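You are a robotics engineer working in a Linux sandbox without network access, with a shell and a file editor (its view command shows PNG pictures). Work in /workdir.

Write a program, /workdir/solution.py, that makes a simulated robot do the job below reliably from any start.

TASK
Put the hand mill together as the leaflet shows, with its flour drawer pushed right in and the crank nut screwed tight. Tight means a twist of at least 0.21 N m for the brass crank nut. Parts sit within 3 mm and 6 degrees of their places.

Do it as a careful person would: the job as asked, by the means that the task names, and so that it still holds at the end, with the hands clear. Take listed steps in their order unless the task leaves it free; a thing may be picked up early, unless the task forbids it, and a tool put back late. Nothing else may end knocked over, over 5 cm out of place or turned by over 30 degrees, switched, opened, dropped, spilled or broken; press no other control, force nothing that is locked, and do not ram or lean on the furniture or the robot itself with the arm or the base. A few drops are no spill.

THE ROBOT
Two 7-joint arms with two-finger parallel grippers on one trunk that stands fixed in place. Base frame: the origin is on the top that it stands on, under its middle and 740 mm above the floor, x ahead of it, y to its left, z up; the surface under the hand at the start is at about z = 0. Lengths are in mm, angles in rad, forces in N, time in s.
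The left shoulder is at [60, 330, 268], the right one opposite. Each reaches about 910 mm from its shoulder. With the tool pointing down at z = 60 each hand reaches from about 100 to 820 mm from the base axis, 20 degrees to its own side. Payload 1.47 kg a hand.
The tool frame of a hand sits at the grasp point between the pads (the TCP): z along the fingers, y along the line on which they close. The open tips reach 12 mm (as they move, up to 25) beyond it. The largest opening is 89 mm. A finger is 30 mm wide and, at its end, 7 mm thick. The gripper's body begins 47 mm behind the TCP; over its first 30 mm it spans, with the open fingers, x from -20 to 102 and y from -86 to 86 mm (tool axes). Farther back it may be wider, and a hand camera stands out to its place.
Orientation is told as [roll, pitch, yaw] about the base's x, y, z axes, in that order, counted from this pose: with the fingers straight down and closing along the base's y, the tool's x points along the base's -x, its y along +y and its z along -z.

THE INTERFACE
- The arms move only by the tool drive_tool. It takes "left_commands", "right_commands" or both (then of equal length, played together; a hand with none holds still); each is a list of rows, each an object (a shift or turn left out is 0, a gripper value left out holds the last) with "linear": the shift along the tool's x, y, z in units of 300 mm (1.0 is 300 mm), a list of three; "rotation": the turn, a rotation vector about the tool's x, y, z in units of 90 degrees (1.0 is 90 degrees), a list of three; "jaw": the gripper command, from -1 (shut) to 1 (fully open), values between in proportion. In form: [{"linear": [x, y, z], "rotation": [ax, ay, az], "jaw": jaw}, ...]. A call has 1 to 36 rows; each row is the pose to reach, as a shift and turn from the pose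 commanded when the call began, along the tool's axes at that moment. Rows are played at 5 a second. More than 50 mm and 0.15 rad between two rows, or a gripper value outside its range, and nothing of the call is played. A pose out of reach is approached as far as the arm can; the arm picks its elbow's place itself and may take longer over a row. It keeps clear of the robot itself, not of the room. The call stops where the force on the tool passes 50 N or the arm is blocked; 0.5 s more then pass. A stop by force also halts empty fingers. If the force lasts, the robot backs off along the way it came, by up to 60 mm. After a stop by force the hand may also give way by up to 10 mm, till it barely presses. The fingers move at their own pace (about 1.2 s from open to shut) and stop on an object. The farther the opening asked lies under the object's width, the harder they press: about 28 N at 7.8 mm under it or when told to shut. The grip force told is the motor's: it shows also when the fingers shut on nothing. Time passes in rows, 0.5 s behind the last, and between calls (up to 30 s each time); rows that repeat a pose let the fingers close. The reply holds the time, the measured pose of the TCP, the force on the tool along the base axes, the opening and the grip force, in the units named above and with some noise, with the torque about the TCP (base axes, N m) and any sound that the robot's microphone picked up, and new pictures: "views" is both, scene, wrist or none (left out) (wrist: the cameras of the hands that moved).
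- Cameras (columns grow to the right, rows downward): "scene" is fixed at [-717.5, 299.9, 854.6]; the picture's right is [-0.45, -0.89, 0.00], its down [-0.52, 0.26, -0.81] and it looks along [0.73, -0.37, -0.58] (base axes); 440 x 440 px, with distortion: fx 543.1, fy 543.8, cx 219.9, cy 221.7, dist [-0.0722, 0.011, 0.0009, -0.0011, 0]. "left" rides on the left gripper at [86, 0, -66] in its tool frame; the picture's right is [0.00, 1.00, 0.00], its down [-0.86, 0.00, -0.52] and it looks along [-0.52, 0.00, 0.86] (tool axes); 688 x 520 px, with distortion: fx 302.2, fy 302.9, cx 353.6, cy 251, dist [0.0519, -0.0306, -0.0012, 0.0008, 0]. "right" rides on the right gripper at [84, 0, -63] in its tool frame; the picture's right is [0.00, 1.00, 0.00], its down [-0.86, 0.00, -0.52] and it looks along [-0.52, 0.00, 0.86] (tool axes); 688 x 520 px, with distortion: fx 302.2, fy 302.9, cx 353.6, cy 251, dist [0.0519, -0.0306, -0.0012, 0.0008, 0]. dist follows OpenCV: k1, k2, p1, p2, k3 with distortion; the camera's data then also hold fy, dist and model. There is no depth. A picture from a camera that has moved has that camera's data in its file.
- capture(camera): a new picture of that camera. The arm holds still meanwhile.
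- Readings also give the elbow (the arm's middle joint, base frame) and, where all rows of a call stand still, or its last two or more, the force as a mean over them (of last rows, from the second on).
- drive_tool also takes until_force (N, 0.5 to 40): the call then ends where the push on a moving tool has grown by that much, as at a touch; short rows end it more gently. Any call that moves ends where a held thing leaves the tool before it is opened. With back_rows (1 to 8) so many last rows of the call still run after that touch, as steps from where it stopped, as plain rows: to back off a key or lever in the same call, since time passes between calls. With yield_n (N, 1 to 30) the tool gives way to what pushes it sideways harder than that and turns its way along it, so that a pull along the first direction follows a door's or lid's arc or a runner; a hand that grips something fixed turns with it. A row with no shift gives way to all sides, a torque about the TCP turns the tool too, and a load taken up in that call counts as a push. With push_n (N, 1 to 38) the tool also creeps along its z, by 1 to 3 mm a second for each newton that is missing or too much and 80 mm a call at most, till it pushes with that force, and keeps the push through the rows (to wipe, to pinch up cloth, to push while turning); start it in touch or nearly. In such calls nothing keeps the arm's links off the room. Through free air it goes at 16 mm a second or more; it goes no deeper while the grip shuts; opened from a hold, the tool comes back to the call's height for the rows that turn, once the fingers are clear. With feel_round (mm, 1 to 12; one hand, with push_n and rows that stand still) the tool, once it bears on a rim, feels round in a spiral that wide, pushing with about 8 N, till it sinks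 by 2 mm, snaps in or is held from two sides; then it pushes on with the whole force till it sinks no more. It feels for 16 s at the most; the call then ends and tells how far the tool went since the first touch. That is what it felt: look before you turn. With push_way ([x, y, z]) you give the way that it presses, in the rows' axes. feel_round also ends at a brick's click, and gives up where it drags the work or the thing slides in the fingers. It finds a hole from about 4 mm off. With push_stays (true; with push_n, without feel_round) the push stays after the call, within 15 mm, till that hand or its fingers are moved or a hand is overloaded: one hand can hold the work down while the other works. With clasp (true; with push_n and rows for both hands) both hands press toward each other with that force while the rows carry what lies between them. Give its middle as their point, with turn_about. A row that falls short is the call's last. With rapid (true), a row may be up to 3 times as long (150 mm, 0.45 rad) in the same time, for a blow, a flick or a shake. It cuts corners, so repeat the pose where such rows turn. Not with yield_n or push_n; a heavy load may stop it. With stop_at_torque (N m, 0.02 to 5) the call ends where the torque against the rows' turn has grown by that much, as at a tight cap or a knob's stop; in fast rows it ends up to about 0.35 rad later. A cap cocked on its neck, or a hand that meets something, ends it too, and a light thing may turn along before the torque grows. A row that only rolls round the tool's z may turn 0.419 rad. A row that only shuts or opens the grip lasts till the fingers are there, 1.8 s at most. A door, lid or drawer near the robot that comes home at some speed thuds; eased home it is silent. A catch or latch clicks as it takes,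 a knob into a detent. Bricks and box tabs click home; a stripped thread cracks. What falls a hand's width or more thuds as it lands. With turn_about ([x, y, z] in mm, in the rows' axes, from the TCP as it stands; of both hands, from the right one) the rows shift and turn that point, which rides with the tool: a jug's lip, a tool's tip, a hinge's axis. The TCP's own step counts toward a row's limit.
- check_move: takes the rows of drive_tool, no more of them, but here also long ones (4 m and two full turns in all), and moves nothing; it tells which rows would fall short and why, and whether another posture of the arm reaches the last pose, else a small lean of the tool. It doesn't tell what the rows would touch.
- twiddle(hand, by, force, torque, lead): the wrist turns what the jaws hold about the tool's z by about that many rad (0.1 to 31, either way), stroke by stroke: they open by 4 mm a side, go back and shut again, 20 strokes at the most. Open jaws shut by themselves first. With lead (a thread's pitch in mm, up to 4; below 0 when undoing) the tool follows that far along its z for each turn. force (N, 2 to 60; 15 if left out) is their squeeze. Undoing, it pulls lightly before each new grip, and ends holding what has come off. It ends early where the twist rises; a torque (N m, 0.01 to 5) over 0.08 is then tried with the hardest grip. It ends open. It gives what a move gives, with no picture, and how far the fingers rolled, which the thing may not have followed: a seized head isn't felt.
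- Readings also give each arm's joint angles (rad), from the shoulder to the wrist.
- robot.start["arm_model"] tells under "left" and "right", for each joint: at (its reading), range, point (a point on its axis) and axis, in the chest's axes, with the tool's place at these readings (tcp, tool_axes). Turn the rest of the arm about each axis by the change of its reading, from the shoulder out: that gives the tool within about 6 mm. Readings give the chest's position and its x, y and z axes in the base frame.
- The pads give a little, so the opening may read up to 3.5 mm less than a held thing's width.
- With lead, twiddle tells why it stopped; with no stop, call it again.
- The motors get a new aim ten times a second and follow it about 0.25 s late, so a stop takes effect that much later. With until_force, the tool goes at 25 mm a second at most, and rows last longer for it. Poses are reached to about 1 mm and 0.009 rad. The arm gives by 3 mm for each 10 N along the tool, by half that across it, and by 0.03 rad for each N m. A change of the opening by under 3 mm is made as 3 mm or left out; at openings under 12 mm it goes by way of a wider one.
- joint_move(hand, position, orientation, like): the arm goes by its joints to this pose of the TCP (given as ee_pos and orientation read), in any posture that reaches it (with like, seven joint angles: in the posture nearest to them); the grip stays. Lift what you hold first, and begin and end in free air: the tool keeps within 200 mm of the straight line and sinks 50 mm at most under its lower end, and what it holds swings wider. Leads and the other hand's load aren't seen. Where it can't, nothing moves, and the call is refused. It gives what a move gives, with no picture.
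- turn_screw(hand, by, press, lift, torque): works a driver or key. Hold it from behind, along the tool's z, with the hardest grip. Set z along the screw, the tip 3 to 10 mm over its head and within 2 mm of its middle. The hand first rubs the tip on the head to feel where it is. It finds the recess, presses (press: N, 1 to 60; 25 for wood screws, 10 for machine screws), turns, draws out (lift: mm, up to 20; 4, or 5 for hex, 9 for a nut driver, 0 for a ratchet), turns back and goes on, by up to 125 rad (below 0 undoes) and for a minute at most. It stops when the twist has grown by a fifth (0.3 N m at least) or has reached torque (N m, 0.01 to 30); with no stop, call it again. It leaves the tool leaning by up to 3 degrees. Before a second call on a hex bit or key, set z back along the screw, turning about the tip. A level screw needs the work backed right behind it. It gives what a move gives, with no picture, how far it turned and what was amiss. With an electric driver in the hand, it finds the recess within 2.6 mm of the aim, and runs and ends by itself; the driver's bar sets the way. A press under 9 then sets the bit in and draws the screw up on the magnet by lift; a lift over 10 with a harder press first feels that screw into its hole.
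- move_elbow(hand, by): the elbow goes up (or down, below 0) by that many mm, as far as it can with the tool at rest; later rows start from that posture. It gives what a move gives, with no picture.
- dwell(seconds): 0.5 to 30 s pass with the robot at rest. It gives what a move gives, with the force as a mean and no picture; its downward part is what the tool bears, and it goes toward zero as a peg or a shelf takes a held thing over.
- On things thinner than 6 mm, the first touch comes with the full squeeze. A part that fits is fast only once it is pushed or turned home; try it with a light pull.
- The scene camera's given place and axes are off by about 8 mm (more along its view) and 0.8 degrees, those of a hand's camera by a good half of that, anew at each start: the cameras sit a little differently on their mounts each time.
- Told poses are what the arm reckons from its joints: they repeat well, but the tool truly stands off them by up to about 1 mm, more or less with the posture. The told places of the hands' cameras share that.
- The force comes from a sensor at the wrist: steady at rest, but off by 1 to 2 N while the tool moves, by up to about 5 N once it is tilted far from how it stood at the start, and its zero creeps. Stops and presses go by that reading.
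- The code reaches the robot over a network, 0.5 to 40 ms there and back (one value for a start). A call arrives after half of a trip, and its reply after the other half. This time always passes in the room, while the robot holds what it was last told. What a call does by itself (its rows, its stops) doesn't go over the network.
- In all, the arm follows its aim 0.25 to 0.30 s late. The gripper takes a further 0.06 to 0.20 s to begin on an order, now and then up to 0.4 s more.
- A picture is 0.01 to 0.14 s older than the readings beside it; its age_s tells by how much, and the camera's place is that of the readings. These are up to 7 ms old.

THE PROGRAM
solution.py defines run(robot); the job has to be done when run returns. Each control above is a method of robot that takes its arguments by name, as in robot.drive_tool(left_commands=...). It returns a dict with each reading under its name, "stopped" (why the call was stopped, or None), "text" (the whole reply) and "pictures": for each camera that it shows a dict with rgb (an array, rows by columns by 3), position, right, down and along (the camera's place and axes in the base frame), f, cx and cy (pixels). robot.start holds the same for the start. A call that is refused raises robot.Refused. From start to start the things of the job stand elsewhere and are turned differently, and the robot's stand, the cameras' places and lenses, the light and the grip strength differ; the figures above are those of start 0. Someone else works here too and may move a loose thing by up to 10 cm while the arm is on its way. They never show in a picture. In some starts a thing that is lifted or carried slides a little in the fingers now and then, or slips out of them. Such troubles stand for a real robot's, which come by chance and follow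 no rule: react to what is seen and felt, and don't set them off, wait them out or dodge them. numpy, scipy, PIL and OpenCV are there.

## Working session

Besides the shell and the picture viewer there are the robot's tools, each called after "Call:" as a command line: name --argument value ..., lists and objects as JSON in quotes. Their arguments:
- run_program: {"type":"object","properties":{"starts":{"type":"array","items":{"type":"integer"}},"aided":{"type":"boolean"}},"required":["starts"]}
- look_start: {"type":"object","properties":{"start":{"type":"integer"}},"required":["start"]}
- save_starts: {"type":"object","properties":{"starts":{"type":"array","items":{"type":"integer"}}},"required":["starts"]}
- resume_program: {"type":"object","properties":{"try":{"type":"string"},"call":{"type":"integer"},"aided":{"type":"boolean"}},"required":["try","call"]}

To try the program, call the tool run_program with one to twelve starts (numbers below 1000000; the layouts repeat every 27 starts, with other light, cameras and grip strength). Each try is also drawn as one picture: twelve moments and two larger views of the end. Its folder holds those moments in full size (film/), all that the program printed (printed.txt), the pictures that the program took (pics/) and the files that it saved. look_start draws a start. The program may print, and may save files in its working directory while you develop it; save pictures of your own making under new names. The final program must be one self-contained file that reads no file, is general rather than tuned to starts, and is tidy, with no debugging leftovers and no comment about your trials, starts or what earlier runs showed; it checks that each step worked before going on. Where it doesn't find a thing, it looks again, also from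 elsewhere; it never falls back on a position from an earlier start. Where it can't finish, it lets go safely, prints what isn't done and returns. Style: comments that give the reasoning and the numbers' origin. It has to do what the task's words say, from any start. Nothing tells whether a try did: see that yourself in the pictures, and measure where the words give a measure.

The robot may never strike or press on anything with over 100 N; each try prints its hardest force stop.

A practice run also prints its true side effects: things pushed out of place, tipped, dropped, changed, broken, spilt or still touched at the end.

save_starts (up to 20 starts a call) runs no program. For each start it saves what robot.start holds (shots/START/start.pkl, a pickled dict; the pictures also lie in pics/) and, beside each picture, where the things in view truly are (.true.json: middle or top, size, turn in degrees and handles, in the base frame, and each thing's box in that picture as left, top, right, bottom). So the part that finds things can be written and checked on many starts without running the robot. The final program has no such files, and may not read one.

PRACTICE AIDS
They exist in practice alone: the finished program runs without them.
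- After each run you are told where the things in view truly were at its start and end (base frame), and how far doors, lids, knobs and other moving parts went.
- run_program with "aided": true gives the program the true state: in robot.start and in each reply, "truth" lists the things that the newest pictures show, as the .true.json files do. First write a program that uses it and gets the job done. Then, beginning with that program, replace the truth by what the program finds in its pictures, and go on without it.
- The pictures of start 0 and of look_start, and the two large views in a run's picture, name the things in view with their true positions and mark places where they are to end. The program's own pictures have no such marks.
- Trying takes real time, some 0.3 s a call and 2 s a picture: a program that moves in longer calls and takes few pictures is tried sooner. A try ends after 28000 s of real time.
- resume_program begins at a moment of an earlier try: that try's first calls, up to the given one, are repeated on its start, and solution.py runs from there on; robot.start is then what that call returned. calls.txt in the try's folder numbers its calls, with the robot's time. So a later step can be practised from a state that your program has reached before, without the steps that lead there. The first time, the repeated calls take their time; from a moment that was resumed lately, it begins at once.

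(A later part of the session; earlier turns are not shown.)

```bash
cd /workdir/dev; sed -n 296,455p src/60_job.py
```

```text
        return None

    def let_go(self, arm, rise):
        arm.unload()
        arm.grip(arm.hold.release)
        arm.go(raised(arm.aim, rise), 12)

    def put_down(self, arm, spots):
        """Stands the held part on the first of the spots that it can be brought to."""
        thing = arm.load
        for spot in spots:
            turned = self.bring(arm, way_down(spot), turns_on_table(thing))
            if turned is None:
                continue
            self.measure_held(arm, arm.look())
            tool = spot @ turned @ inverse(thing.in_hand)
            arm.go(raised(tool, 45))
            if arm.straight(raised(tool, 10), 4, until_force=TOUCH):
                arm.straight(raised(tool, -6), CREEP, until_force=TOUCH)
                self.let_go(arm, 45)
                thing.pose = spot @ turned
                if thing.on_table:
                    thing.settle()
                return
            arm.go(raised(tool, 45), 8)
        raise Trouble(f"there is no place to put the {thing.name} down")

    # --- Fitting -----------------------------------------------------------------------------

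    def take_in(self, thing):
        self.fitted[thing.name] = inverse(self.mill.pose) @ thing.pose @ upright(z=thing.height)
        self.mill.take_in(self.things.pop(thing.name))

    def measure_mill(self, view):
        """A hand that leans far, or holds a large part, may see too little of the mill to miss it;
        so it does if the mill was missed once and then found in the same place."""
        if self.room.check([view], self.mill) or len(self.room.sighting(view, self.mill).edges) <= 30:
            return
        if not any(apart(self.mill.pose, pose) < 8 for pose in self.mill_missed_at):
            self.mill_missed_at.append(self.mill.pose)
            raise Trouble("the mill is not where it was", self.mill)

    def measure_stud(self, view):
        """The shaft stands loose in its bush, so its threaded top is measured for itself."""
        shaft = self.shaft
        shaft.pose = self.mill.pose @ self.fitted["shaft"] @ upright(z=-shaft.height)
        if not self.room.measure([view], shaft, [moves(4, 4, step=1)], [3, 3, 0.3, 1e-4, 1e-4, 1e-4]):
            return False
        self.fitted["shaft"] = inverse(self.mill.pose) @ shaft.pose @ upright(z=shaft.height)
        return True

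    def bring_to_mill(self, arm, step):
        turned = self.bring(arm, self.way_in(step), step.turns)
        if turned is None:
            raise Trouble(f"there is no free way for the {step.name}")
        return turned

    def take_aim(self, arm, step, turned):
        """Measures the part and its place in one picture; gives the tool's way from there."""
        above = arm.aim
        for aside in (25, -25, 35) if step.name == "crank" else (0, 20, -20):
            # The crank's own bar hides the shaft from a camera straight over it.
            if aside:
                arm.go(above @ upright(y=aside))
            view = arm.look()
            self.measure_held(arm, view)
            self.measure_mill(view)
            if step.host != "shaft" or self.measure_stud(view):
                break
        return [pose @ turned @ inverse(arm.load.in_hand) for pose in self.way_in(step)]

    def lower(self, arm, step):
        """Lowers the part till it touches; tells by how much it then stays over its seat."""
        def short():
            return (arm.tool @ arm.load.in_hand)[2, 3] - self.mill.pose[2, 3] - step.seat

        arm.straight(raised(arm.aim, -short() - 4), CREEP, until_force=TOUCH)
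        self.measure_held(arm, arm.look())
        print(step.name, "short", round(short(), 1), arm.force)
        return short()

    def coax(self, arm, step, short, sweep):
        """Helps on a part that has stopped short of its seat."""
        push = {"push_way": (arm.aim[:3, :3].T @ [0, 0, -1]).tolist()}
        if step.is_on_rim(short):
            arm.play([arm.aim] * 4, push_n=9, feel_round=4, **push)
            return
        if -8 < short - step.square < 3:
            # Its square may be turned off the socket, and stand on it or in its chamfer.
            axis = upright(*self.room.place_of(arm.load))
            angles = sweep * np.sin(np.linspace(0, 2 * np.pi, 37)[1:])
            arm.play([axis @ upright(yaw=angle) @ inverse(axis) @ arm.aim for angle in angles], push_n=5, **push)
        # It may rub on one side of a close fit.
        arm.play([arm.aim] * 10, push_n=8, yield_n=2, **push)

    def lower_home(self, arm, step):
        """Brings the held part to its seat; where it catches, lifts it and takes aim anew."""
        turned, felt = self.bring_to_mill(arm, step), np.eye(4)
        for attempt in range(4):
            above, home = self.take_aim(arm, step, turned)
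            aimed = (home @ arm.load.in_hand)[:2, 3]
            arm.go(felt @ above)
            arm.straight(felt @ raised(home, step.entry - step.seat + 4), 4, until_force=TOUCH)
            # On the rim, a second look comes before feeling round.
            last, short = np.inf if attempt else step.entry - step.seat, self.lower(arm, step)
            while SEATED < short < last - 2:
                # A sweep of 45 degrees either way finds any square; the base's would not turn along after.
                self.coax(arm, step, short, 0.8 if attempt and step.host != "base" else 0.12)
                last, short = short, self.lower(arm, step)
            if short <= SEATED:
                return
            # The camera may be 2 mm off each time; a part that has entered tells where the axis is.
            felt = upright(*(self.room.place_of(arm.load)[:2] - aimed).clip(-3, 3) * (not step.is_on_rim(short)))
            arm.go(raised(arm.aim, above[2, 3] - arm.aim[2, 3]), 6)
        raise Trouble(f"the {step.name} does not go in")

    def fit_part(self, arm, step):
        thing = arm.load
        self.lower_home(arm, step)
        if step.name == "nut":
            arm.unload()
            self.spin_nut(arm, step.seat - NUT_DOWN)
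            return
        self.let_go(arm, step.way(np.eye(4))[0][2, 3] - step.seat)
        view = arm.look()
        self.measure_mill(view)
        thing.pose = upright(*thing.pose[:2, 3], self.mill.pose[2, 3] + step.seat, yaw_of(thing.pose))
        rocks = 0.06 if step.name == "crank" else 1e-3
        deviations = [2, 2, 0.3 if thing is self.shaft else 3, rocks, rocks, 0.1]
        if not self.room.measure([view], thing, [moves(3, 3, step=1)], deviations, least=GLIMPSED):
            raise Trouble(f"the {step.name} is not seen on its seat", thing)
        print(step.name, "sits", six_of(inverse(self.mill.pose) @ thing.pose))

    def fit_drawer(self, arm, step):
        above, on_apron, inside = self.take_aim(arm, step, self.bring_to_mill(arm, step))
        arm.go(above)
        arm.go(raised(on_apron, 6), 8)
        arm.straight(raised(on_apron, -3), 0.8, until_force=3)
        height = arm.tool[2, 3] + 0.7 - on_apron[2, 3]
        print("apron", height)
        arm.go(raised(on_apron, height))
        if not arm.straight(raised(inside, height), CREEP, until_force=TOUCH):
            arm.go(raised(on_apron, height), 4)
            raise Trouble("the drawer caught on its slot")
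        self.let_go(arm, 60)

    def go_to_push(self, drawer):
        """Tells the arm and its way. Where the robot's own body stands close before the mill, the
        hand begins leaning further over the mill and straightens up as it pushes."""
        start, end = (inverse(self.mill.pose) @ drawer.pose)[1, 3] - 6, DrawerStep.HOME[1, 3] - 3
        options = []
        for further, arm, lean, turn in product((0, 0.4), self.room.arms, (0, 0.2, -0.2, 0.4, -0.4), SIDES):
            stations = (start, 70, lean + further), (start, 15, lean + further), (max(start, end - 9), 15, lean), (end, 15, lean)
            way = [self.mill.pose @ upright(0, y, z) @ pushing(turn, each) for y, z, each in stations]
            plan = self.planner.clearance(arm, PUSHING, skip=["drawer"]).best_posture(way)
            if plan:
                cost = plan[0] + 3 * abs(lean) + 10 * further + 0.5 * joint_distance(arm.q, plan[1])
                options.append((cost, arm, plan[1], way))
        for _, arm, posture, way in sorted(options, key=first):
            self.room.make_way_for(arm)
```

```bash
cd /workdir/dev; cat src/40_move.py
```

```text
# ---------------------------------------------------------------------------------------------
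# Keeping clear, and moving
# ---------------------------------------------------------------------------------------------
OPEN = 88.8  # the largest opening
TRAVEL_SLACK = 15.0  # kept on top of all margins while an arm goes by its joints
CARRY_LEG = 90.0  # a move by the joints takes a second or so: a load then goes at 0.1 m/s
SWEEP = np.array([450, 450, 300, 350, 150, 200, 60.0])  # roughly, mm of arm moved per rad


def outline_points(solids, corners=None):
    """Points round the foot and the top of solids: enough to tell whether they would touch."""
    points = []
    for pose, (a, b, half_height, radius) in solids:
        if radius:
            angles = np.linspace(0, 2 * np.pi, corners or (10 if radius > 15 else 4), endpoint=False)
            rim = radius * np.c_[np.cos(angles), np.sin(angles)]
        else:
            rim = [(x, y) for x in np.linspace(-a, a, 2 + int(a / 12))
                   for y in np.linspace(-b, b, 2 + int(b / 12)) if abs(x) == a or abs(y) == b]
        points += [carried(pose, np.array([(x, y, z) for x, y in rim]))
                   for z in (-half_height, half_height)]
    return np.concatenate(points)


class Clearance:
    """Tells the slack of one arm: its least distance from anything, less the margin for it.

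    The margins follow the models' accuracy: fingers and things are known to a millimetre or two,
    the links' spheres to about 10 mm, the wall to about 15 mm.
    """

    def __init__(self, arm, opening, load=(), skip=(), load_skip=None, other_q=None):
        """load: solids that the hand holds, in tool axes. skip: things left out. load_skip: things
        that the load is meant to meet; given this, it may meet the table, too. other_q: postures
        of the other arm to keep clear of, instead of its present one."""
        self.arm = arm
        room = arm.room
        hand = hand_spheres(opening)
        points = outline_points(load) if load else np.zeros((0, 3))
        self.hand = np.r_[hand, np.c_[points, np.zeros(len(points))]]
        self.radius = np.r_[LINKS[:, 4], self.hand[:, 3]]
        self.grown = self.radius + np.select([self.radius > 40, self.radius > 10], [10, 3], 0.5)
        is_load = self.radius == 0
        self.on_table = np.where(is_load & (load_skip is not None), -np.inf, self.grown)
        solids = MAST + room.unknown
        margins, names = [6.0] * len(solids), [""] * len(solids)
        for name, thing in room.things.items():
            if name not in skip and thing.pose is not None and thing is not arm.load:
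                solids += placed(room.pose_now(thing), thing.solids)
                margins += [thing.margin] * len(thing.solids)
                names += [name] * len(thing.solids)
        self.solids = Solids(solids)
        self.allowance = (self.grown[:, None] + margins).astype(np.float32)
        self.allowance[np.ix_(is_load, np.isin(names, list(load_skip or ())))] = -np.inf
        other = room.other(arm)
        centres, radii = other.spheres(other.q if other_q is None else other_q, hand_spheres(other.opening))
        self.other = centres.reshape(-1, 3)
        # The robot itself stops the arms when their links' spheres are still 20 mm apart.
        self.other_radius = np.resize(radii + 14 * (radii > 40), len(self.other))
        self.walls = room.walls
        link = np.r_[LINKS[:, 0], np.full(len(self.hand), 6)]
        self.moving = np.arange(len(link)) >= 5  # the first five spheres are the fixed pedestal
        outer = (link == 6) & (self.radius != 7) & ~is_load  # the spheres inside the pads add nothing
        # The robot itself keeps the hand 22 mm off the pedestal and upper arm.
        self.own_pairs = [(np.flatnonzero(outer), np.flatnonzero(link <= 1), 24),
                          (np.flatnonzero(np.isin(link, (4, 5)) | is_load), np.flatnonzero(link <= 1), 8),
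                          (np.flatnonzero(outer | is_load), np.flatnonzero(np.isin(link, (2, 3))), 8)]

    def surroundings(self, centres, which):
        """The slack of the chosen spheres toward all but the arm itself."""
        slack = (self.solids.distance(centres) - self.allowance[which]).min(-1)
        slack = np.minimum(slack, centres[..., 2] - self.on_table[which])
        if len(self.walls):
            to_wall = -(centres[..., :2] @ self.walls[:, :2].T + self.walls[:, 2]).max(-1)
            slack = np.minimum(slack, to_wall - self.grown[which] - 15)
        to_other = (cdist(centres.reshape(-1, 3), self.other) - self.other_radius).min(1)
        return np.minimum(slack, to_other.reshape(slack.shape) - self.grown[which] - 8).min(-1)

    def of_hand(self, tools):
        centres = np.array([carried(tool, self.hand[:, :3]) for tool in tools])
        return self.surroundings(centres, slice(len(LINKS), None))

    def of_postures(self, q):
        centres, _ = self.arm.spheres(q, self.hand)
        slack = self.surroundings(centres[:, self.moving], self.moving)
        for far, near, margin in self.own_pairs:
            gaps = np.linalg.norm(centres[:, far, None] - centres[:, None, near], axis=-1)
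            gaps -= self.radius[far, None] + self.radius[near] + margin
            slack = np.minimum(slack, gaps.min((1, 2)))
        return slack

    def best_posture(self, tools):
        """(cost, posture) to begin with for going straight through the poses, or None.

        In straight moves the arm changes its joints as little as it can, so each posture is
        followed by the nearest one at the next pose.
        """
        steps = [tools[0]]
        for goal in tools[1:]:
            steps += between(steps[-1], goal, 35, 0.3)
        if self.of_hand(steps).min() < 0:
            return None
        trail = []
        for tool in steps:
            options = self.arm.postures(tool)
            if not len(options):
                return None
            trail.append(options[cdist(trail[-1], options).argmin(1)] if trail else options)
        trail = np.stack(trail, 1)
        trail = trail[np.abs(np.diff(trail, axis=1)).max((1, 2), initial=0) < 0.45]
        cost = self.arm.strain(trail).max(1, initial=0)
        order = np.argsort(cost)
        for begin in range(0, len(order), 24):
            batch = order[begin:begin + 24:2]
            slack = self.of_postures(trail[batch].reshape(-1, 7)).reshape(len(batch), -1).min(1)
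            if slack.max() >= 0:
                total = np.where(slack >= 0, cost[batch] + 4 / (slack + 2).clip(2, 20), np.inf)
                return total.min(), trail[batch[total.argmin()], 0]
        return None


class Journey:
    """Finds postures between which an arm can go by its joints, from one posture to another."""

    def __init__(self, clearance, start, goal, slack):
        self.clearance, self.arm, self.slack = clearance, clearance.arm, slack
        self.ends = np.array([start, goal])
        self.end_slack = clearance.of_postures(self.ends)

    def spare(self, q):
        """The slack asked for tapers toward the ends, which may lie close to things."""
        near = cdist(q * SWEEP, self.ends * SWEEP)
        asked = np.minimum((self.end_slack - 0.5 + 0.002 * self.slack * near).min(1), self.slack)
        return self.clearance.of_postures(q) - asked

    @staticmethod
    def steps(a, b):
        return np.linspace(a, b, 3 + int(np.abs((b - a) * SWEEP).sum() / 25))

    def toll(self, a, b):
        """What a leg costs on top of its length."""
        q = self.steps(a, b)
        if self.spare(q[2::5]).min() < 0 or self.spare(q).min() < 0:
            return np.inf
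        # A load is best carried no more tilted than it is at the ends.
        tilts = np.arccos(-self.arm.frames(np.r_[self.ends, q])[1][:, 6, 2, 2].clip(-1, 1))
        return 2500 * max(0.0, tilts.max() - tilts[:2].max() - 0.25) if self.arm.load else 0.0

    def shortest(self, nodes):
        """The best route over way points, or None; a leg is tested only once a route wants it."""
        nodes = np.r_[self.ends, nodes[self.spare(nodes) >= 0]]
        length = cdist(nodes * SWEEP, nodes * SWEEP)
        cost, tested = length + length ** 2 / 3000 + 60, set()
        for _ in range(500):
            total, before = dijkstra(cost, indices=0, return_predecessors=True)
            if not np.isfinite(total[1]):
                break
            route = [1]
            while route[0]:
                route.insert(0, before[route[0]])
            legs = [leg for leg in zip(route, route[1:]) if leg not in tested]
            if not legs:
                return list(nodes[route])
            for a, b in legs:
                tested |= {(a, b), (b, a)}
                cost[a, b] = cost[b, a] = cost[a, b] + self.toll(nodes[a], nodes[b])
        return None

    def grow(self, tree, toward):
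        """Adds a branch to a tree (a list of routes), as far as it is free; tells whether it got there."""
        route = tree[cdist([toward * SWEEP], [each[-1] * SWEEP for each in tree]).argmin()]
        q = self.steps(route[-1], toward)
        free = 1
        while free < len(q) and self.spare(q[free:free + 3]).min() >= 0:
            free += 3
        if free > 1:
            tree.append(route + [q[:free][-1]])
        return free >= len(q)

    def explore(self, nodes):
        """For narrow ways: trees grow from both ends toward random postures till they meet."""
        trees, random = [[[end]] for end in self.ends], self.arm.random
        for count in range(1500):
            one, other = trees[count % 2], trees[1 - count % 2]
            middle = one[random.integers(len(one))][-1] if count % 4 < 2 else random.choice(nodes)
            size = len(one)
            self.grow(one, np.clip(middle + random.normal(0, 0.25, 7), self.arm.low + 0.1, self.arm.high - 0.1))
            if len(one) > size and self.grow(other, one[-1][-1]):
                route = trees[0][-1] + trees[1][-1][-2::-1]
                return self.shortest(np.array(route[1:-1])) or route
        return None

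    def route(self):
        if self.toll(*self.ends) == 0:
            return list(self.ends)
        nodes = self.arm.way_points(*self.ends)
        return self.shortest(nodes) or (self.explore(nodes) if self.slack < TRAVEL_SLACK else None)


def between(start, goal, step, turn):
    """Evenly spaced poses on the straight way from start to goal, without start."""
    six = six_of(inverse(start) @ goal)
    count = int(max(np.linalg.norm(six[:3]) / step, np.linalg.norm(six[3:]) / turn)) + 1
    return [start @ small_move(six * k / count) for k in range(1, count + 1)]


class Arm(Build):
    """One arm with its hand: readings and moves."""

    def __init__(self, name, robot, room):
        super().__init__(name, robot.start)
        self.robot, self.room = robot, room
        self.random = np.random.default_rng(1)
        self.load = self.hold = None  # the thing in the hand, and the grip on it
        self.read(robot.start)
        self.aim = self.tool  # the commanded pose, from which rows count
        self.home = self.q  # where it waits while the other arm works
        self.mount = np.zeros(6)
        self.camera = inverse(self.tool) @ told_pose(robot.start["pictures"][name])

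    def read(self, reply):
        turn = Rotation.from_euler("xyz", reply[self.name + "_orientation"]).as_matrix()
        self.tool = pose_of(reply[self.name + "_ee_pos"], turn) @ DOWN
        self.q = np.array(reply[self.name + "_joint angles"]) * self.signs
        self.opening = reply[self.name + "_grip_width"]
        self.force = np.array(reply[self.name + "_contact_force"])
        self.moment = np.array(reply[self.name + "_moment"])

    def call(self, control, aim, **arguments):
        """Runs a control that is meant to leave the commanded pose at aim."""
        reply = getattr(self.robot, control)(**arguments)
        self.room.last_arm = self
        for arm in self.room.arms:
            arm.read(reply)
        # Readings scatter by up to 1.5 mm about the commanded pose, so the aim is the better guess
        # of it, unless the call ended elsewhere. A touch puts the tool off it, too.
        went_there = is_near(self.tool, aim, *((6, 0.06) if "until_force" in arguments else (2, 0.02)))
        self.aim = aim if went_there and not reply["stopped"] and "push_n" not in arguments else self.tool
        told = "held thing left" in (reply["stopped"] or "")
        for arm in self.room.arms:
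            if arm.load and (told or arm.opening < arm.hold.width - 6):
                thing = arm.unload()
                raise Trouble(f"the {thing.name} slipped out of the fingers", thing)
        return reply

    def pads(self):
        """The middle of the pads' hold, in the held thing's axes."""
        return inverse(self.load.in_hand) @ upright(z=finger_reach(self.hold.width) - 6)

    def unload(self):
        thing = self.load
        thing.pose = self.tool @ thing.in_hand
        thing.in_hand = self.load = None
        return thing

    def play(self, poses, opening=None, **options):
        rows = []
        for pose in poses:
            six = six_of(inverse(self.aim) @ pose)
            rows.append({"linear": (six[:3] / 300).tolist(),
                         "rotation": (six[3:] / (np.pi / 2)).tolist()})
            if opening is not None:
                rows[-1]["jaw"] = float(np.clip(2 * opening / OPEN - 1, -1, 1))
        return self.call("drive_tool", poses[-1], **{self.name + "_commands": rows}, **options)

    def straight(self, goal, step=25, **options):
        """Goes straight to a pose at step mm a row. Tells whether it got there unstopped."""
        poses = between(self.aim, goal, step, 0.12)
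        for rows in (poses[begin:begin + 36] for begin in range(0, len(poses), 36)):
            if self.play(rows, **options)["stopped"]:
                return False
            if not is_near(self.tool, rows[-1], 12, 0.15):
                raise Trouble(f"the {self.name} arm could not follow its way")
        return True

    def go(self, goal, step=25):
        """A straight move through free air."""
        if not self.straight(goal, step):
            raise Trouble(f"the {self.name} hand was held up on its way")

    def grip(self, opening):
        aim = self.aim
        self.play([aim], opening)
        self.aim = aim

    def view_of(self, picture):
        # A picture comes without readings, but with the place of its camera.
        tool = told_pose(picture) @ inverse(self.camera)
        return View(picture, tool, self.mount, self.room.robot_spheres())

    def look(self):
        return self.view_of(self.robot.capture(camera=self.name)["pictures"][self.name])

    def clearance(self):
        """For the arm as it is now. A load may slide on the way, so it also counts as hanging lower."""
        hangs = [upright(z=sag) @ self.load.in_hand for sag in (0, 15)] if self.load else []
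        load = [solid for pose in hangs for solid in placed(pose, self.load.solids)]
        return Clearance(self, self.opening, load)

    def rise(self, height):
        """Backs straight up, till nothing of hand and load is under that height or room runs out."""
        clearance = self.clearance()
        lowest = (carried(self.aim, clearance.hand[:, :3])[:, 2] - clearance.hand[:, 3]).min()
        q, by = self.q, 0
        slack = min(clearance.of_postures(q[None])[0], 0)
        while by < max(height - lowest, 30):
            options = self.postures(raised(self.aim, by + 15))
            q = options[cdist([q], options).argmin()] if len(options) else None
            # At first the fingers may still be round a thing.
            if q is None or (by >= 60 and clearance.of_postures(q[None])[0] < slack):
                break
            by += 15
        self.play(between(self.aim, raised(self.aim, by), 12, 1), until_force=15)

    def way_points(self, start, goal):
        """Postures to travel by: above both ends, and scattered over the arm's reach."""
        found = []
        for end in (start, goal):
            for height in (30, 70, 120, 180, 250):
                options = self.postures(raised(self.tool_at(end), height))
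                found += list(options[np.argsort(cdist([end], options)[0])[:1]])
        while len(found) < 170:
            place = self.random.uniform([-150, -650, -100], [650, 650, 170]) + self.shoulder
            options = self.postures(upright(*place, self.random.uniform(0, 7)) @ DOWN)
            if len(options):
                # Mostly easy postures, but some like those at the ends, should these be odd.
                like = (start, goal, None, None)[len(found) % 4]
                cost = (self.strain(options * [1, 1, 1, 1, 1, 1, 0]) if like is None
                        else cdist([like[:6]], options[:, :6])[0])
                q = options[cost.argmin()]
                share = np.linalg.norm((q - [start, goal])[:, :6] * SWEEP[:6], axis=1) + 1
                q[6] = (start[6] * share[1] + goal[6] * share[0]) / share.sum()
                q[6] = np.clip(q[6] + self.random.normal(0, 0.4), -2.8, 2.8)
                found.append(q)
        # Postures round the direct way, for where the arm has to change its build on the way.
        nearby = np.linspace(start, goal, 60) + self.random.normal(0, 0.3, (60, 7))
        return np.r_[found, nearby[self.room_to_limits(nearby).min(1) > 0.1]]

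    def try_travel(self, goal):
        """Goes to a posture by the joints, round all that is known to be in the way."""
        for _ in range(3):
            routes = (Journey(self.clearance(), self.q, goal, slack).route() for slack in (TRAVEL_SLACK, 6))
            route = next(filter(None, routes), None)
            if not route:
                break
            # With the upper arm upright, two joints share one axis and may end otherwise than asked.
            if (all(self.leg(a, b) for a, b in zip(route, route[1:]))
                    or is_near(self.tool, self.tool_at(goal), 3, 0.03)):
                return True
        return False

    def travel(self, goal):
        if not self.try_travel(goal):
            raise Trouble(f"the {self.name} arm found no free way")

    def leg(self, start, goal):
        """joint_move takes another posture where the tool would stray 200 mm from the straight
        line or sink by 50 mm, so a leg is halved till it keeps well within that."""
        q = np.linspace(start, goal, 9)
        places = self.frames(q)[0][:, 6]
        stray = np.linalg.norm(places - np.linspace(places[0], places[-1], 9), axis=1).max()
        sink = places[[0, -1], 2].min() - places[:, 2].min()
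        hurried = self.load and np.linalg.norm(places[-1] - places[0]) > CARRY_LEG
        if stray > 80 or sink > 20 or np.abs(goal - start)[:6].max() > 1.2 or hurried:
            return self.leg(start, q[4]) and self.leg(q[4], goal)
        tool = self.tool_at(goal)
        turn = (tool @ DOWN)[:3, :3]
        yaw = np.arctan2(turn[1, 0], turn[0, 0])
        rest = rot_z(-yaw) @ turn
        angles = np.array([np.arctan2(-rest[1, 2], rest[1, 1]), np.arctan2(-rest[2, 0], rest[0, 0]), yaw])
        try:
            reply = self.call("joint_move", tool, hand=self.name, position=tool[:3, 3].tolist(),
                              orientation=angles.tolist(), like=(goal * self.signs).tolist())
        except self.robot.Refused:
            return False
        if reply["stopped"]:
            raise Trouble(f"the {self.name} arm met something on its way")
        return np.abs(self.q - goal).max() < 0.3
```

```bash
cd /workdir/dev; export OMP_NUM_THREADS=1 OPENBLAS_NUM_THREADS=1; cat nod.py; python3 nod.py casing 037 038 2>&1 | cut -c1-220 | head -120
```

```text
import re,sys,glob,os
name=sys.argv[1]
for d in sorted(sum([glob.glob('/workdir/runs/'+p+'*') for p in sys.argv[2:]],[])):
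    out=[];last=None;on=False
    for l in open(d+'/trace.txt'):
        m=re.match(r'#\s+m measure_held '+name+r' (\S+) \[(.*?)\] \[(.*?)\]',l)
        if m: last=(m[1],m[2].split(),m[3].split())
        if re.search(r'play<coax',l) and on: out.append('feel' if 'feel_round' in l else 'yield' if 'yield_n' in l else 'sweep' if ' 36 ' in l else 'slide')
        m=re.match(r'# (.*) short (\S+)',l)
        if m:
            on=m[1]==name
            if on: out.append(f"{m[2]}(n{last[2][1]}{'?' if last[0]=='0.0' else ''})")
        if on and re.search(r'go<lower_home<fit_part<advance (\d\d|[5-9])|go<lower_home (\d\d|[5-9])',l): out.append('UP')
    print(os.path.basename(d)[:3]+':'+d.split('start')[1],' '.join(out))
037:15 5.6(n0.) yield 0.1(n0.?)
037:17 6.3(n0.) yield 0.7(n-0.)
037:21 0.1(n0.?)
037:25 5.8(n0.02) yield 3.3(n0.?) yield 0.2(n-0.02)
037:26 1.1(n-0.)
037:5 5.9(n-0.02) yield 0.5(n0.02)
038:108 5.6(n-0.03) yield 3.7(n-0.05) UP 7.7(n-0.04) yield 4.6(n-0.07) yield 4.7(n0.) UP 7.7(n-0.01) yield 5.4(n0.?) yield 4.7(n-0.09) UP 7.6(n-0.01) yield 5.1(n0.?) yield 2.5(n0.?) 5.8(n0.) yield 0.5(n-0.01)
038:109 5.1(n0.) yield 0.4(n-0.01)
038:110 4.5(n0.?) yield 0.6(n0.)
038:111 4.9(n0.) yield 0.6(n-0.01)
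038:112 5.9(n0.) yield 0.3(n0.?)
038:114 0.1(n-0.)
038:115 3.9(n-0.) yield 0.0(n-0.01)
038:116 4.6(n-0.03) yield 3.3(n-0.05) UP 6.7(n-0.02) yield 3.8(n0.?) yield 3.9(n0.?) UP 5.4(n-0.07) yield 4.1(n-0.02) UP 7.7(n-0.01) yield 4.2(n0.?) yield 5.1(n-0.08) UP 4.6(n-0.04) yield 3.1(n0.04) UP 0.3(n-0.)
038:117 
038:118 0.3(n-0.)
038:119 6.1(n0.02) yield 4.7(n0.06) UP 7.1(n0.) yield 7.7(n0.01) UP 6.0(n-0.) yield 0.6(n0.)
```

```bash
cd /workdir/dev; cat src/20_parts.py src/22_mill.py; cat hook_log.py
```

```text
# ---------------------------------------------------------------------------------------------
# Describing things
# ---------------------------------------------------------------------------------------------
# An edge is a row of marks: place (3), the way out of the material (3), the way along (3),
# side and step. side: some edges show well only where the wall at them faces away from the camera
# (FAR) or toward it (NEAR). step: 1 where the picture gets brighter going out, -1 darker, 0 either.
ANY, FAR, NEAR = 0, -1, 1
TABLE, OAK, SAND, WALNUT, STONE, IRON, BRASS, BLUE, PAPER, STEEL, HOLE = range(11)


def circle(radius, z, side=ANY, step=0, x=0.0, y=0.0):
    """A negative radius is a hole's."""
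    angles = np.linspace(0, 2 * np.pi, 4 * int(3 + abs(radius) / 3), endpoint=False)
    out = rot_z(angles)[..., 0]
    return np.c_[out * abs(radius) + (x, y, z), out * np.sign(radius), rot_z(angles)[..., 1],
                 np.tile([side, step], (len(out), 1))]


def line(start, end, out, side=ANY, step=0):
    length = np.linalg.norm(np.subtract(end, start))
    count = 4 + int(length / 6)
    # The ends are left out: corners are rounded.
    places = np.linspace(start, end, 2 * count + 3)[2:-2:2]
    return np.c_[places, np.tile([*out, *np.subtract(end, start) / length, side, step], (count, 1))]


def rectangle(x0, x1, y0, y1, z, side=ANY, step=0, hole=False, sides=range(4)):
    """sides: 0 lies at y0, 1 at x1, 2 at y1, 3 at x0."""
    corners = np.array([(x0, y0, z), (x1, y0, z), (x1, y1, z), (x0, y1, z), (x0, y0, z)], float)
    outs = np.array([(0, -1, 0), (1, 0, 0), (0, 1, 0), (-1, 0, 0)]) * (-1 if hole else 1)
    return np.concatenate([line(corners[k], corners[k + 1], outs[k], side, step) for k in sides])


def square(width, z, side=ANY, step=0):
    """A negative width is a hole's."""
    half = abs(width) / 2
    return rectangle(-half, half, -half, half, z, side, step, hole=width < 0)


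def outline_of_wall(eye, r0, z0, r1, z1, x=0.0):
    """The two lines at which a cylinder's or cone's wall turns away from an eye."""
    grazing = (r0 + (r1 - r0) * (eye[2] - z0) / (z1 - z0)) / np.hypot(eye[0] - x, eye[1])
    if abs(grazing) > 0.7:
        return []
    outs = rot_z(np.arctan2(eye[1], eye[0] - x) + np.arccos(grazing) * np.array([1, -1]))[..., 0]
    return [line(r0 * out + (x, 0, z0), r1 * out + (x, 0, z1), out) for out in outs]


class Thing:
    """Something on the table: its shape, and where it is known to be."""

    def __init__(self, name, pieces, edges, symmetry=1, margin=2.0):
        """pieces: (material, solid); a HOLE is cut out of the pieces before it. edges: those that
        show from above. symmetry: how many turns about z look alike; 0 for a round thing."""
        self.name, self.pieces = name, pieces
        self.edges = np.concatenate(edges)
        self.symmetry, self.margin = symmetry, margin
        self.height = max(pose[2, 3] + size[2] for pose, size in self.solids)
        self.middle = np.mean([bound(outline_points(self.solids), axis=0) for bound in (np.min, np.max)], axis=0)
        self.radius = np.linalg.norm(outline_points(self.solids) - self.middle, axis=1).max()
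        self.pose = None  # in the base frame, while it stands
        self.in_hand = None  # in the tool's axes, while it is held
        self.fallen = False  # it may then lie any way up

    @property
    def solids(self):
        return [solid for material, solid in self.pieces if material != HOLE]

    @property
    def held(self):
        return self.in_hand is not None

    @property
    def on_table(self):
        """Whether it stands there upright."""
        return self.pose[2, 3] < 4 and self.pose[2, 2] > np.cos(0.08)

    def settle(self):
        """On the table, its height and tilt are known better than pictures tell them."""
        self.pose, self.fallen = upright(*self.pose[:2, 3], 0, yaw_of(self.pose)), False

    def edges_from(self, eye):
        """The marks to look for from a place, which is given in the thing's axes."""
        if not self.fallen:
            return self.edges
        under, walls, *sides = UNDERSIDES[self.name]
        under = np.concatenate(under)
        return np.concatenate([self.edges[self.edges[:, 2] < eye[2]], under[under[:, 2] > eye[2]], *sides]
                              + [edge for wall in walls for edge in outline_of_wall(eye, *wall)])

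    def move(self, by):
        """by: a pose in the thing's own axes."""
        if self.held:
            self.in_hand = self.in_hand @ by
        else:
            self.pose = self.pose @ by

    def take_in(self, part):
        """Makes a part, where it stands, a piece of this thing."""
        own = inverse(self.pose) @ part.pose
        edges = part.edges.copy()
        edges[:, :9] = (edges[:, :9].reshape(-1, 3) @ own[:3, :3].T).reshape(-1, 9)
        edges[:, :3] += own[:3, 3]
        self.edges = np.r_[self.edges, edges]
        self.pieces = self.pieces + [(material, *placed(own, [solid])) for material, solid in part.pieces]

    def grains(self, spacing):
        """Points that fill the thing, and the material at each."""
        corners = outline_points(self.solids)
        axes = [np.linspace(low + 0.6, high - 0.6, 2 + int((high - low - 1.2) / spacing))
                for low, high in zip(corners.min(0), corners.max(0))]
        points = np.stack(np.meshgrid(*axes), -1).reshape(-1, 3)
        materials = np.full(len(points), HOLE)
        for material, solid in self.pieces:
            materials[Solids([solid]).distance(points)[:, 0] <= 0] = material
        return points[materials != HOLE], materials[materials != HOLE]


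class Shaft(Thing):
    def edges_from(self, eye):
        """In the hand, its bright top may stand against a bright wall; the dark stud under it always shows."""
        if self.held and not self.fallen:
            return np.concatenate([circle(3, 143.4, NEAR, -1)] + outline_of_wall(eye, 3.7, 131, 3.7, 142.5))
        return super().edges_from(eye)


def open_fingers():
    """The outline that the open fingers show to their hand's camera, in tool axes."""
    edges = []
    for side in (1, -1):
        pad, back = 44.75 * side, 51.6 * side
        edges += [line((-13, pad, 11.65), (13, pad, 11.65), (0, -side, 0), step=1),
                  line((-15.2, pad, 10), (-15.2, pad, -26), (0, -side, 0), step=1),
                  line((14.5, 47 * side, 11.5), (14.5, back, 11.5), (0, 0, 1), step=1),
                  line((15.35, back, 10), (15.35, back, -3), (0, side, 0), step=1)]
    fingers = Thing("fingers", [(IRON, drum(1, 0, 1))], edges)
    fingers.in_hand = np.eye(4)
    return fingers


# The leaflet is an A3 sheet that leans at 60.6 degrees; this is the middle of its lower edge.
SHEET = pose_of((0, -96.5, 0), axis_turn(np.radians(60.6), 1, 2))


IN_HOLDER = upright(z=8)  # the shaft's pose in its holder


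def mill_things():
    """The mill's parts and what else stands on the table, as measured in close-up pictures.

    Each has its origin at its foot, on the mill's axis; the drawer's lies at the foot of its
    front's inner face. The base's and the drawer's fronts look along -y, the crank's knob along x.
    """
    return {thing.name: thing for thing in [
        Thing("base",
              [(IRON, block(-75, 75, -115, 75, 0, 14)), (OAK, block(-65, 65, -70, 65, 14, 62)),
               (IRON, drum(49, 62, 70)), (HOLE, drum(42.4, 62, 71)),
               (STEEL, block(-10, 10, -10, 10, 62, 84)), (STEEL, drum(5, 84, 98))],
              [rectangle(-74.6, 74.6, -114.6, 74.6, 13.2, FAR, 1),
               rectangle(-64.8, 64.8, -69.8, 64.8, 61, ANY, -1),
               circle(48.8, 69.4, FAR, 1), circle(48.9, 62.2, NEAR, 1), circle(-42.4, 67.4, FAR, 1)],
              margin=1.5),
        Thing("drawer",
              [(OAK, block(-28, 28, 0, 70, 0, 30)), (HOLE, block(-24, 24, 4, 66, 4, 31)),
               (WALNUT, block(-31, 31, -8, 0, 0, 39)), (WALNUT, block(-9.5, 9.5, -30, -8, 10, 29))],
              [rectangle(-27.9, 27.9, 0, 69.9, 30.2, FAR, -1, sides=(1, 2, 3)),
               rectangle(-27.5, 27.5, 0, 69.5, 0, NEAR, sides=(1, 2, 3)),
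               rectangle(-24.2, 24.2, 3.9, 66, 30.5, FAR, -1, hole=True),
               rectangle(-30.7, 30.7, -7.8, -0.1, 38.6, FAR),
               line((-31, -7.5, 0), (31, -7.5, 0), (0, -1, 0), NEAR)]
              + [line((31 * side, -7, 0), (31 * side, -7, 39), (side, 0, 0), FAR) for side in (1, -1)]),
        Thing("bed stone", [(STONE, drum(29, 0, 24)), (HOLE, block(-10, 10, -10, 10, -1, 25))],
              [circle(28.9, 23.3), circle(28.9, 0, NEAR), square(-19.9, 23.8, ANY, -1)], symmetry=4),
        Thing("runner stone", [(SAND, drum(29, 0, 24)), (STEEL, drum(12.3, 24, 40)), (HOLE, drum(7, -1, 41))],
              [circle(29, 22.9, ANY, -1), circle(28.9, 0, NEAR), circle(12.1, 39.5, ANY, -1),
               square(-14, 39.5, FAR, -1)]
              + [circle(-3.4, 23.3, ANY, -1, x, y) for x, y in ((16, 0), (0, 16), (-16, 0), (0, -16))], symmetry=4),
        Thing("casing", [(OAK, drum(42, 0, 66)), (HOLE, drum(33, -1, 67))],
              [circle(42, 65.5, ANY, -1), circle(-32.9, 63.9, FAR, -1), circle(41.7, 0, NEAR)], symmetry=0),
        Thing("cover",
              [(WALNUT, drum(31, 0, 7)), (WALNUT, drum(42, 7, 15)), (WALNUT, drum(27, 15, 27)),
               (HOLE, drum(19.6, -1, 28))],
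              [circle(41.9, 14.3, FAR), circle(41.8, 6.9, NEAR), circle(26.7, 26.1, NEAR, -1),
               circle(-19.6, 25.3, ANY, -1)], symmetry=0),
        Thing("hopper",
              [(BLUE, drum(18, 0, 14)), (BLUE, drum(24, 14, 24)), (BLUE, drum(30, 24, 31)), (BLUE, drum(37, 31, 38)),
               (BLUE, drum(43.5, 38, 60)), (HOLE, drum(40, 42, 61)),
               (BRASS, drum(11.2, 42, 60)), (HOLE, drum(7.3, -1, 61))],
              [circle(43.6, 59.7, FAR), circle(43.7, 42.5, NEAR), circle(-40.5, 59.6, ANY, -1),
               circle(11.4, 59.5, ANY, -1), circle(-9.2, 59.9, FAR, -1), circle(-7.3, 57.7, NEAR, -1)], symmetry=0),
        Thing("holder", [(WALNUT, block(-40, 40, -40, 40, 0, 8)), (WALNUT, drum(15, 8, 40)), (HOLE, drum(8, 8, 41))],
              [square(79.7, 7.1, FAR), square(80, 0.4, NEAR)], symmetry=4),
        Shaft("shaft", [(STEEL, block(-5, 5, -5, 5, 0, 18)), (STEEL, drum(7.2, 18, 119)),
                        (STEEL, block(-5, 5, -5, 5, 119, 129.5)), (STEEL, drum(3.2, 129.5, 144))],
              [circle(3, 143.4)], symmetry=4),
        Thing("crank",
              [(IRON, block(-55, 76, -8, 8, 0, 5)), (IRON, drum(12.5, 0, 12)), (IRON, drum(17.5, 0, 15, x=-55)),
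               (WALNUT, drum(11, 5, 42, x=70)), (WALNUT, drum(8, 42, 46, x=70))],
              [circle(12.5, 11.1, FAR), circle(12.2, 0.2, NEAR, 1), square(-10.6, 11.8),
               circle(17.8, 13.1, FAR, 1, x=-55), circle(16, 0.2, NEAR, 1, x=-55),
               circle(11, 39.4, x=70),
               rectangle(13, 58, -8, 8, 4.8, FAR, 1, sides=(0, 2)),
               rectangle(13, 58, -8, 8, 0.5, NEAR, 1, sides=(0, 2)),
               rectangle(-36, -13, -8, 8, 4.8, FAR, 1, sides=(0, 2))]),
        Thing("nut", [(BRASS, drum(8.5, 0, 5)), (BRASS, drum(14.7, 5, 17)), (HOLE, drum(4, -1, 18))],
              [circle(14.8, 16.8, ANY, -1), circle(14.6, 4.7, NEAR), circle(-4, 16.4, ANY, -1)], symmetry=0),
        Thing("leaflet",
              [(PAPER, *placed(SHEET, [block(-210, 210, 0, 305, -7, 3)])),
               (PAPER, block(-210, 210, -96, 97, 0, 2)), (PAPER, block(-135, 135, 35, 90, 0, 220))],
              [rectangle(-210, 210, -96, 97, 2, ANY, -1, sides=(0, 1, 3)),
               line((-210, -96, 2), (-210, 53, 265), (-1, 0, 0), ANY, -1),
               line((210, -96, 2), (210, 53, 265), (1, 0, 0), ANY, -1)], margin=4),
    ]}


# For parts that have fallen: the edges that show from below, and the round walls whose outlines
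# show from the side, as (radius, height) of either end and the place of their axis.
UNDERSIDES = {
    "drawer": ([rectangle(-28, 28, 0, 70, 0, sides=(1, 2, 3)), rectangle(-30.6, 30.6, -7.6, 0, 0, sides=(0, 1, 3)),
                rectangle(-27.7, 27.7, 0, 69.7, 30.5, NEAR, sides=(1, 2, 3)), rectangle(-30.7, 30.7, -7.8, 0, 39, NEAR)], []),
    "bed stone": ([circle(29, 0), square(-23.5, 0), square(-20, 2), circle(29, 24, NEAR)], [(29, 0, 29, 24)]),
    "runner stone": ([circle(29, 0), circle(-5.4, 0.9), circle(29, 24, NEAR), circle(12.3, 40, NEAR)],
                     [(29, 0, 29, 24), (12.3, 24, 12.3, 40)]),
    "casing": ([circle(41.8, 0.4), circle(-33, 2, FAR), circle(41.5, 66, NEAR)], [(42, 0, 42, 66)]),
    "cover": ([circle(31.3, 0), circle(-19.6, 0), circle(41.7, 7, FAR), circle(41.7, 15, NEAR), circle(27, 27, NEAR)], []),
    "hopper": ([circle(18, 0), circle(-15.5, 0), circle(24.6, 14), circle(43.6, 42.5, FAR), circle(43.6, 60, NEAR)],
               [(18, 0, 18, 14), (22.3, 20, 43.6, 41.5), (43.6, 42.5, 43.6, 60)]),
    "shaft": ([square(10, 0.3, FAR), circle(2.8, 143.5, NEAR)], [(7, 18, 7, 119), (3.6, 131, 3.6, 142.5)],
              circle(6.8, 18), circle(6.8, 119), square(9.8, 129.4),
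              *[line((x, y, z0), (x, y, z1), (x / 7, y / 7, 0)) for x, y in product((-5, 5), repeat=2) for z0, z1 in ((0, 18), (119, 129.5))]),
    "crank": ([circle(12.5, 0, FAR), circle(12.8, 11.5, NEAR), square(-10.4, 0), circle(17.2, 0, FAR, x=-55),
               circle(17.2, 15, NEAR, x=-55), rectangle(13, 76, -8, 8, 0, FAR, sides=(0, 1, 2)),
               rectangle(13, 58, -8, 8, 5, NEAR, sides=(0, 2)), rectangle(-36, -13, -8, 8, 0, FAR, sides=(0, 2)),
               circle(9, 45, NEAR, x=70)], [(10.5, 12, 11, 39, 70)]),
    "nut": ([circle(8.8, 0), circle(-4.5, 0.5), circle(14.7, 5), circle(14.7, 17, NEAR)], [(14.7, 5, 14.7, 17)])}


# ======================= dev hooks (not in the final program) =======================
import pickle as _pickle, sys as _sys, time as _time, traceback as _tb
np.set_printoptions(suppress=True, precision=2, linewidth=160)
LOG = []
TRUTH = {}
class _Robot:
    def __init__(self, robot):
        self._r = robot; self.start = robot.start; self.Refused = robot.Refused; self.n = 0; self.pics = 0
        self._note(robot.start)
    def _note(self, reply):
        for t in reply.get("truth") or []: TRUTH[t["name"]] = t
    def __getattr__(self, name):
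        def f(**k):
            self.n += 1
            try:
                r = getattr(self._r, name)(**k)
            except self.Refused as e:
                print(f"  [{self.n}] {name} REFUSED {e}"); raise
            self._note(r)
            self.last = r
            return r
        return f
TRACE = open("trace.txt", "w")
_call = Arm.call
def _call2(self, control, aim, **k):
    try:
        return _call(self, control, aim, **k)
    finally:
        r = self.robot.last
        opts = {a: b for a, b in k.items() if not a.endswith("commands") and a not in ("hand", "position", "orientation", "like")}
        rows = k.get(self.name + "_commands", [])
        off = six_of(inverse(aim) @ self.tool)
        known = ("text", "truth", "pictures", "arm_model", "t", "stopped")
        extra = {a: b for a, b in r.items() if not a.startswith(("left_", "right_", "chest", "stopped ", "left joints", "right joints")) and a not in known}
        stop = (r.get("stopped") or "").replace("the force on the tool changed by as much as was asked; the commanded pose now lies on the row's line, as far along as the tool got", "touch")
        fr = _sys._getframe(1); chain = []
        while fr and len(chain) < 4 and fr.f_code.co_name != "run":
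            chain.append(fr.f_code.co_name); fr = fr.f_back
        print(self.robot.n, f"t={r.get('t')}", self.name[0], "<".join(chain), len(rows), opts or "", "aim", aim[:3, 3].round(1), "off", off[:3].round(1), (off[3:] * 1000).round(), "F", self.force, "M", self.moment, "w", self.opening, stop, extra or "", file=TRACE, flush=True)
        if "push_n" in k or control == "twiddle": print("   TEXT", " | ".join(l for l in r["text"].splitlines() if not l.startswith(("left_", "right_", "chest", "truth")))[:900], file=TRACE, flush=True)
Arm.call = _call2
_print = print
def print(*a, **k):
    if "file" in k or not QUIET or a[0] in ("cpu", "TROUBLE") or str(a[0]).startswith(("Not done", "Also")): _print(*a, **k)
    if "file" not in k: _print("#", *a, file=TRACE, flush=True)
QUIET = True
_look = Arm.look
def _look2(self):
    r = self.robot.capture(camera=self.name); pic = r["pictures"][self.name]
    self.robot.pics += 1
    fr = _sys._getframe(1)
    LOG.append(dict(call=self.robot.n, arm=self.name, where=fr.f_code.co_name, line=fr.f_lineno, pic={k: v for k, v in pic.items() if k != "rgb"}, png=cv2.imencode(".png", np.asarray(pic["rgb"], np.uint8))[1] if SAVE_PICS else None,
                    truth=r.get("truth"), all_truth=dict(TRUTH), q={a.name: a.q for a in self.room.arms}, opening={a.name: a.opening for a in self.room.arms}, tool=self.tool, camera=self.camera,
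                    mount=self.mount.copy(), poses={n: t.pose for n, t in self.room.things.items()}, load=self.load and (self.load.name, self.load.in_hand)))
    return self.view_of(pic)
Arm.look = _look2
SAVE_PICS = False
_measure = Room.measure
def _measure2(self, views, thing, *a, **k):
    before = thing.pose, thing.in_hand
    share = _measure(self, views, thing, *a, **k)
    who = _sys._getframe(1).f_code.co_name
    if who not in ("locate", "find_perched", "locate_fallen"):
        d = six_of(thing.in_hand @ inverse(before[1]) if thing.held else inverse(before[0]) @ thing.pose)
        print("  m", who, thing.name, round(float(share), 2), d[:3].round(1), d[3:].round(2))
    return share
Room.measure = _measure2
def _truth_err(thing):
    t = [t for t in TRUTH.values() if TRUE_NAMES.get(t["name"], ("",))[0] == thing.name]
    if not t or thing.pose is None: return None
    c = carried(thing.pose, -np.array(TRUE_NAMES[t[0]["name"]][1], float))
    return f"""err {(c - t[0]["centre"]).round()} tilt {round(np.degrees(np.arccos(np.clip(thing.pose[2, 2], -1, 1))))}/{t[0]["tilt"]}"""
_find = Room.find
def _find2(self, things, *a, **k):
    try: return _find(self, things, *a, **k)
    finally:
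        for th in things: print("  found", th.name, None if th.pose is None else th.pose[:3, 3].round(), _truth_err(th))
Room.find = _find2
_recover = Job.recover
def _recover2(self, step, lost):
    try: return _recover(self, step, lost)
    finally:
        for th in set(lost) - {None}: print("TROUBLE", "-> ", th.name, None if th.pose is None else th.pose[:3, 3].round(), _truth_err(th), "call", self.room.robot.n)
Job.recover = _recover2
TRUE_NAMES={'hand mill base':('base',(0,20,-49)),'flour drawer':('drawer',(0,-20,-20)),'grey bed stone':('bed stone',(0,0,-12)),'beige runner stone':('runner stone',(0,0,-20)),
 'stone casing':('casing',(0,0,-33)),'mill cover':('cover',(0,0,-13.5)),'blue hopper':('hopper',(0,0,-30)),'drive shaft':('shaft',(0,0,-72)),'mill crank':('crank',(-4.5,0,-23)),
 'brass crank nut':('nut',(0,0,-8.5)),'mill leaflet':('leaflet',(0,0,-132.5)),'shaft holder':('holder',(0,0,-20))}
def true_poses(truth):
    out={}
    for t in truth:
        if t['name'] in TRUE_NAMES:
            n,o=TRUE_NAMES[t['name']]
            p=upright(*t['centre'],np.radians(t['yaw']))@upright(*o)
            if abs(p[2,3])<1.1: p[2,3]=0
            out[n]=p
    return out
_run = run
def run(robot):
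    t = _time.process_time()
    rb = _Robot(robot)
    try:
        _run(rb)
    except Exception:
        _tb.print_exc(file=TRACE); _print(_tb.format_exc().splitlines()[-1])
    finally:
        _pickle.dump(LOG, open("log.pkl", "wb"))
        print("cpu", round(_time.process_time() - t), "calls", rb.n, "pics", rb.pics, "MB", __import__("resource").getrusage(0).ru_maxrss // 1000)
```

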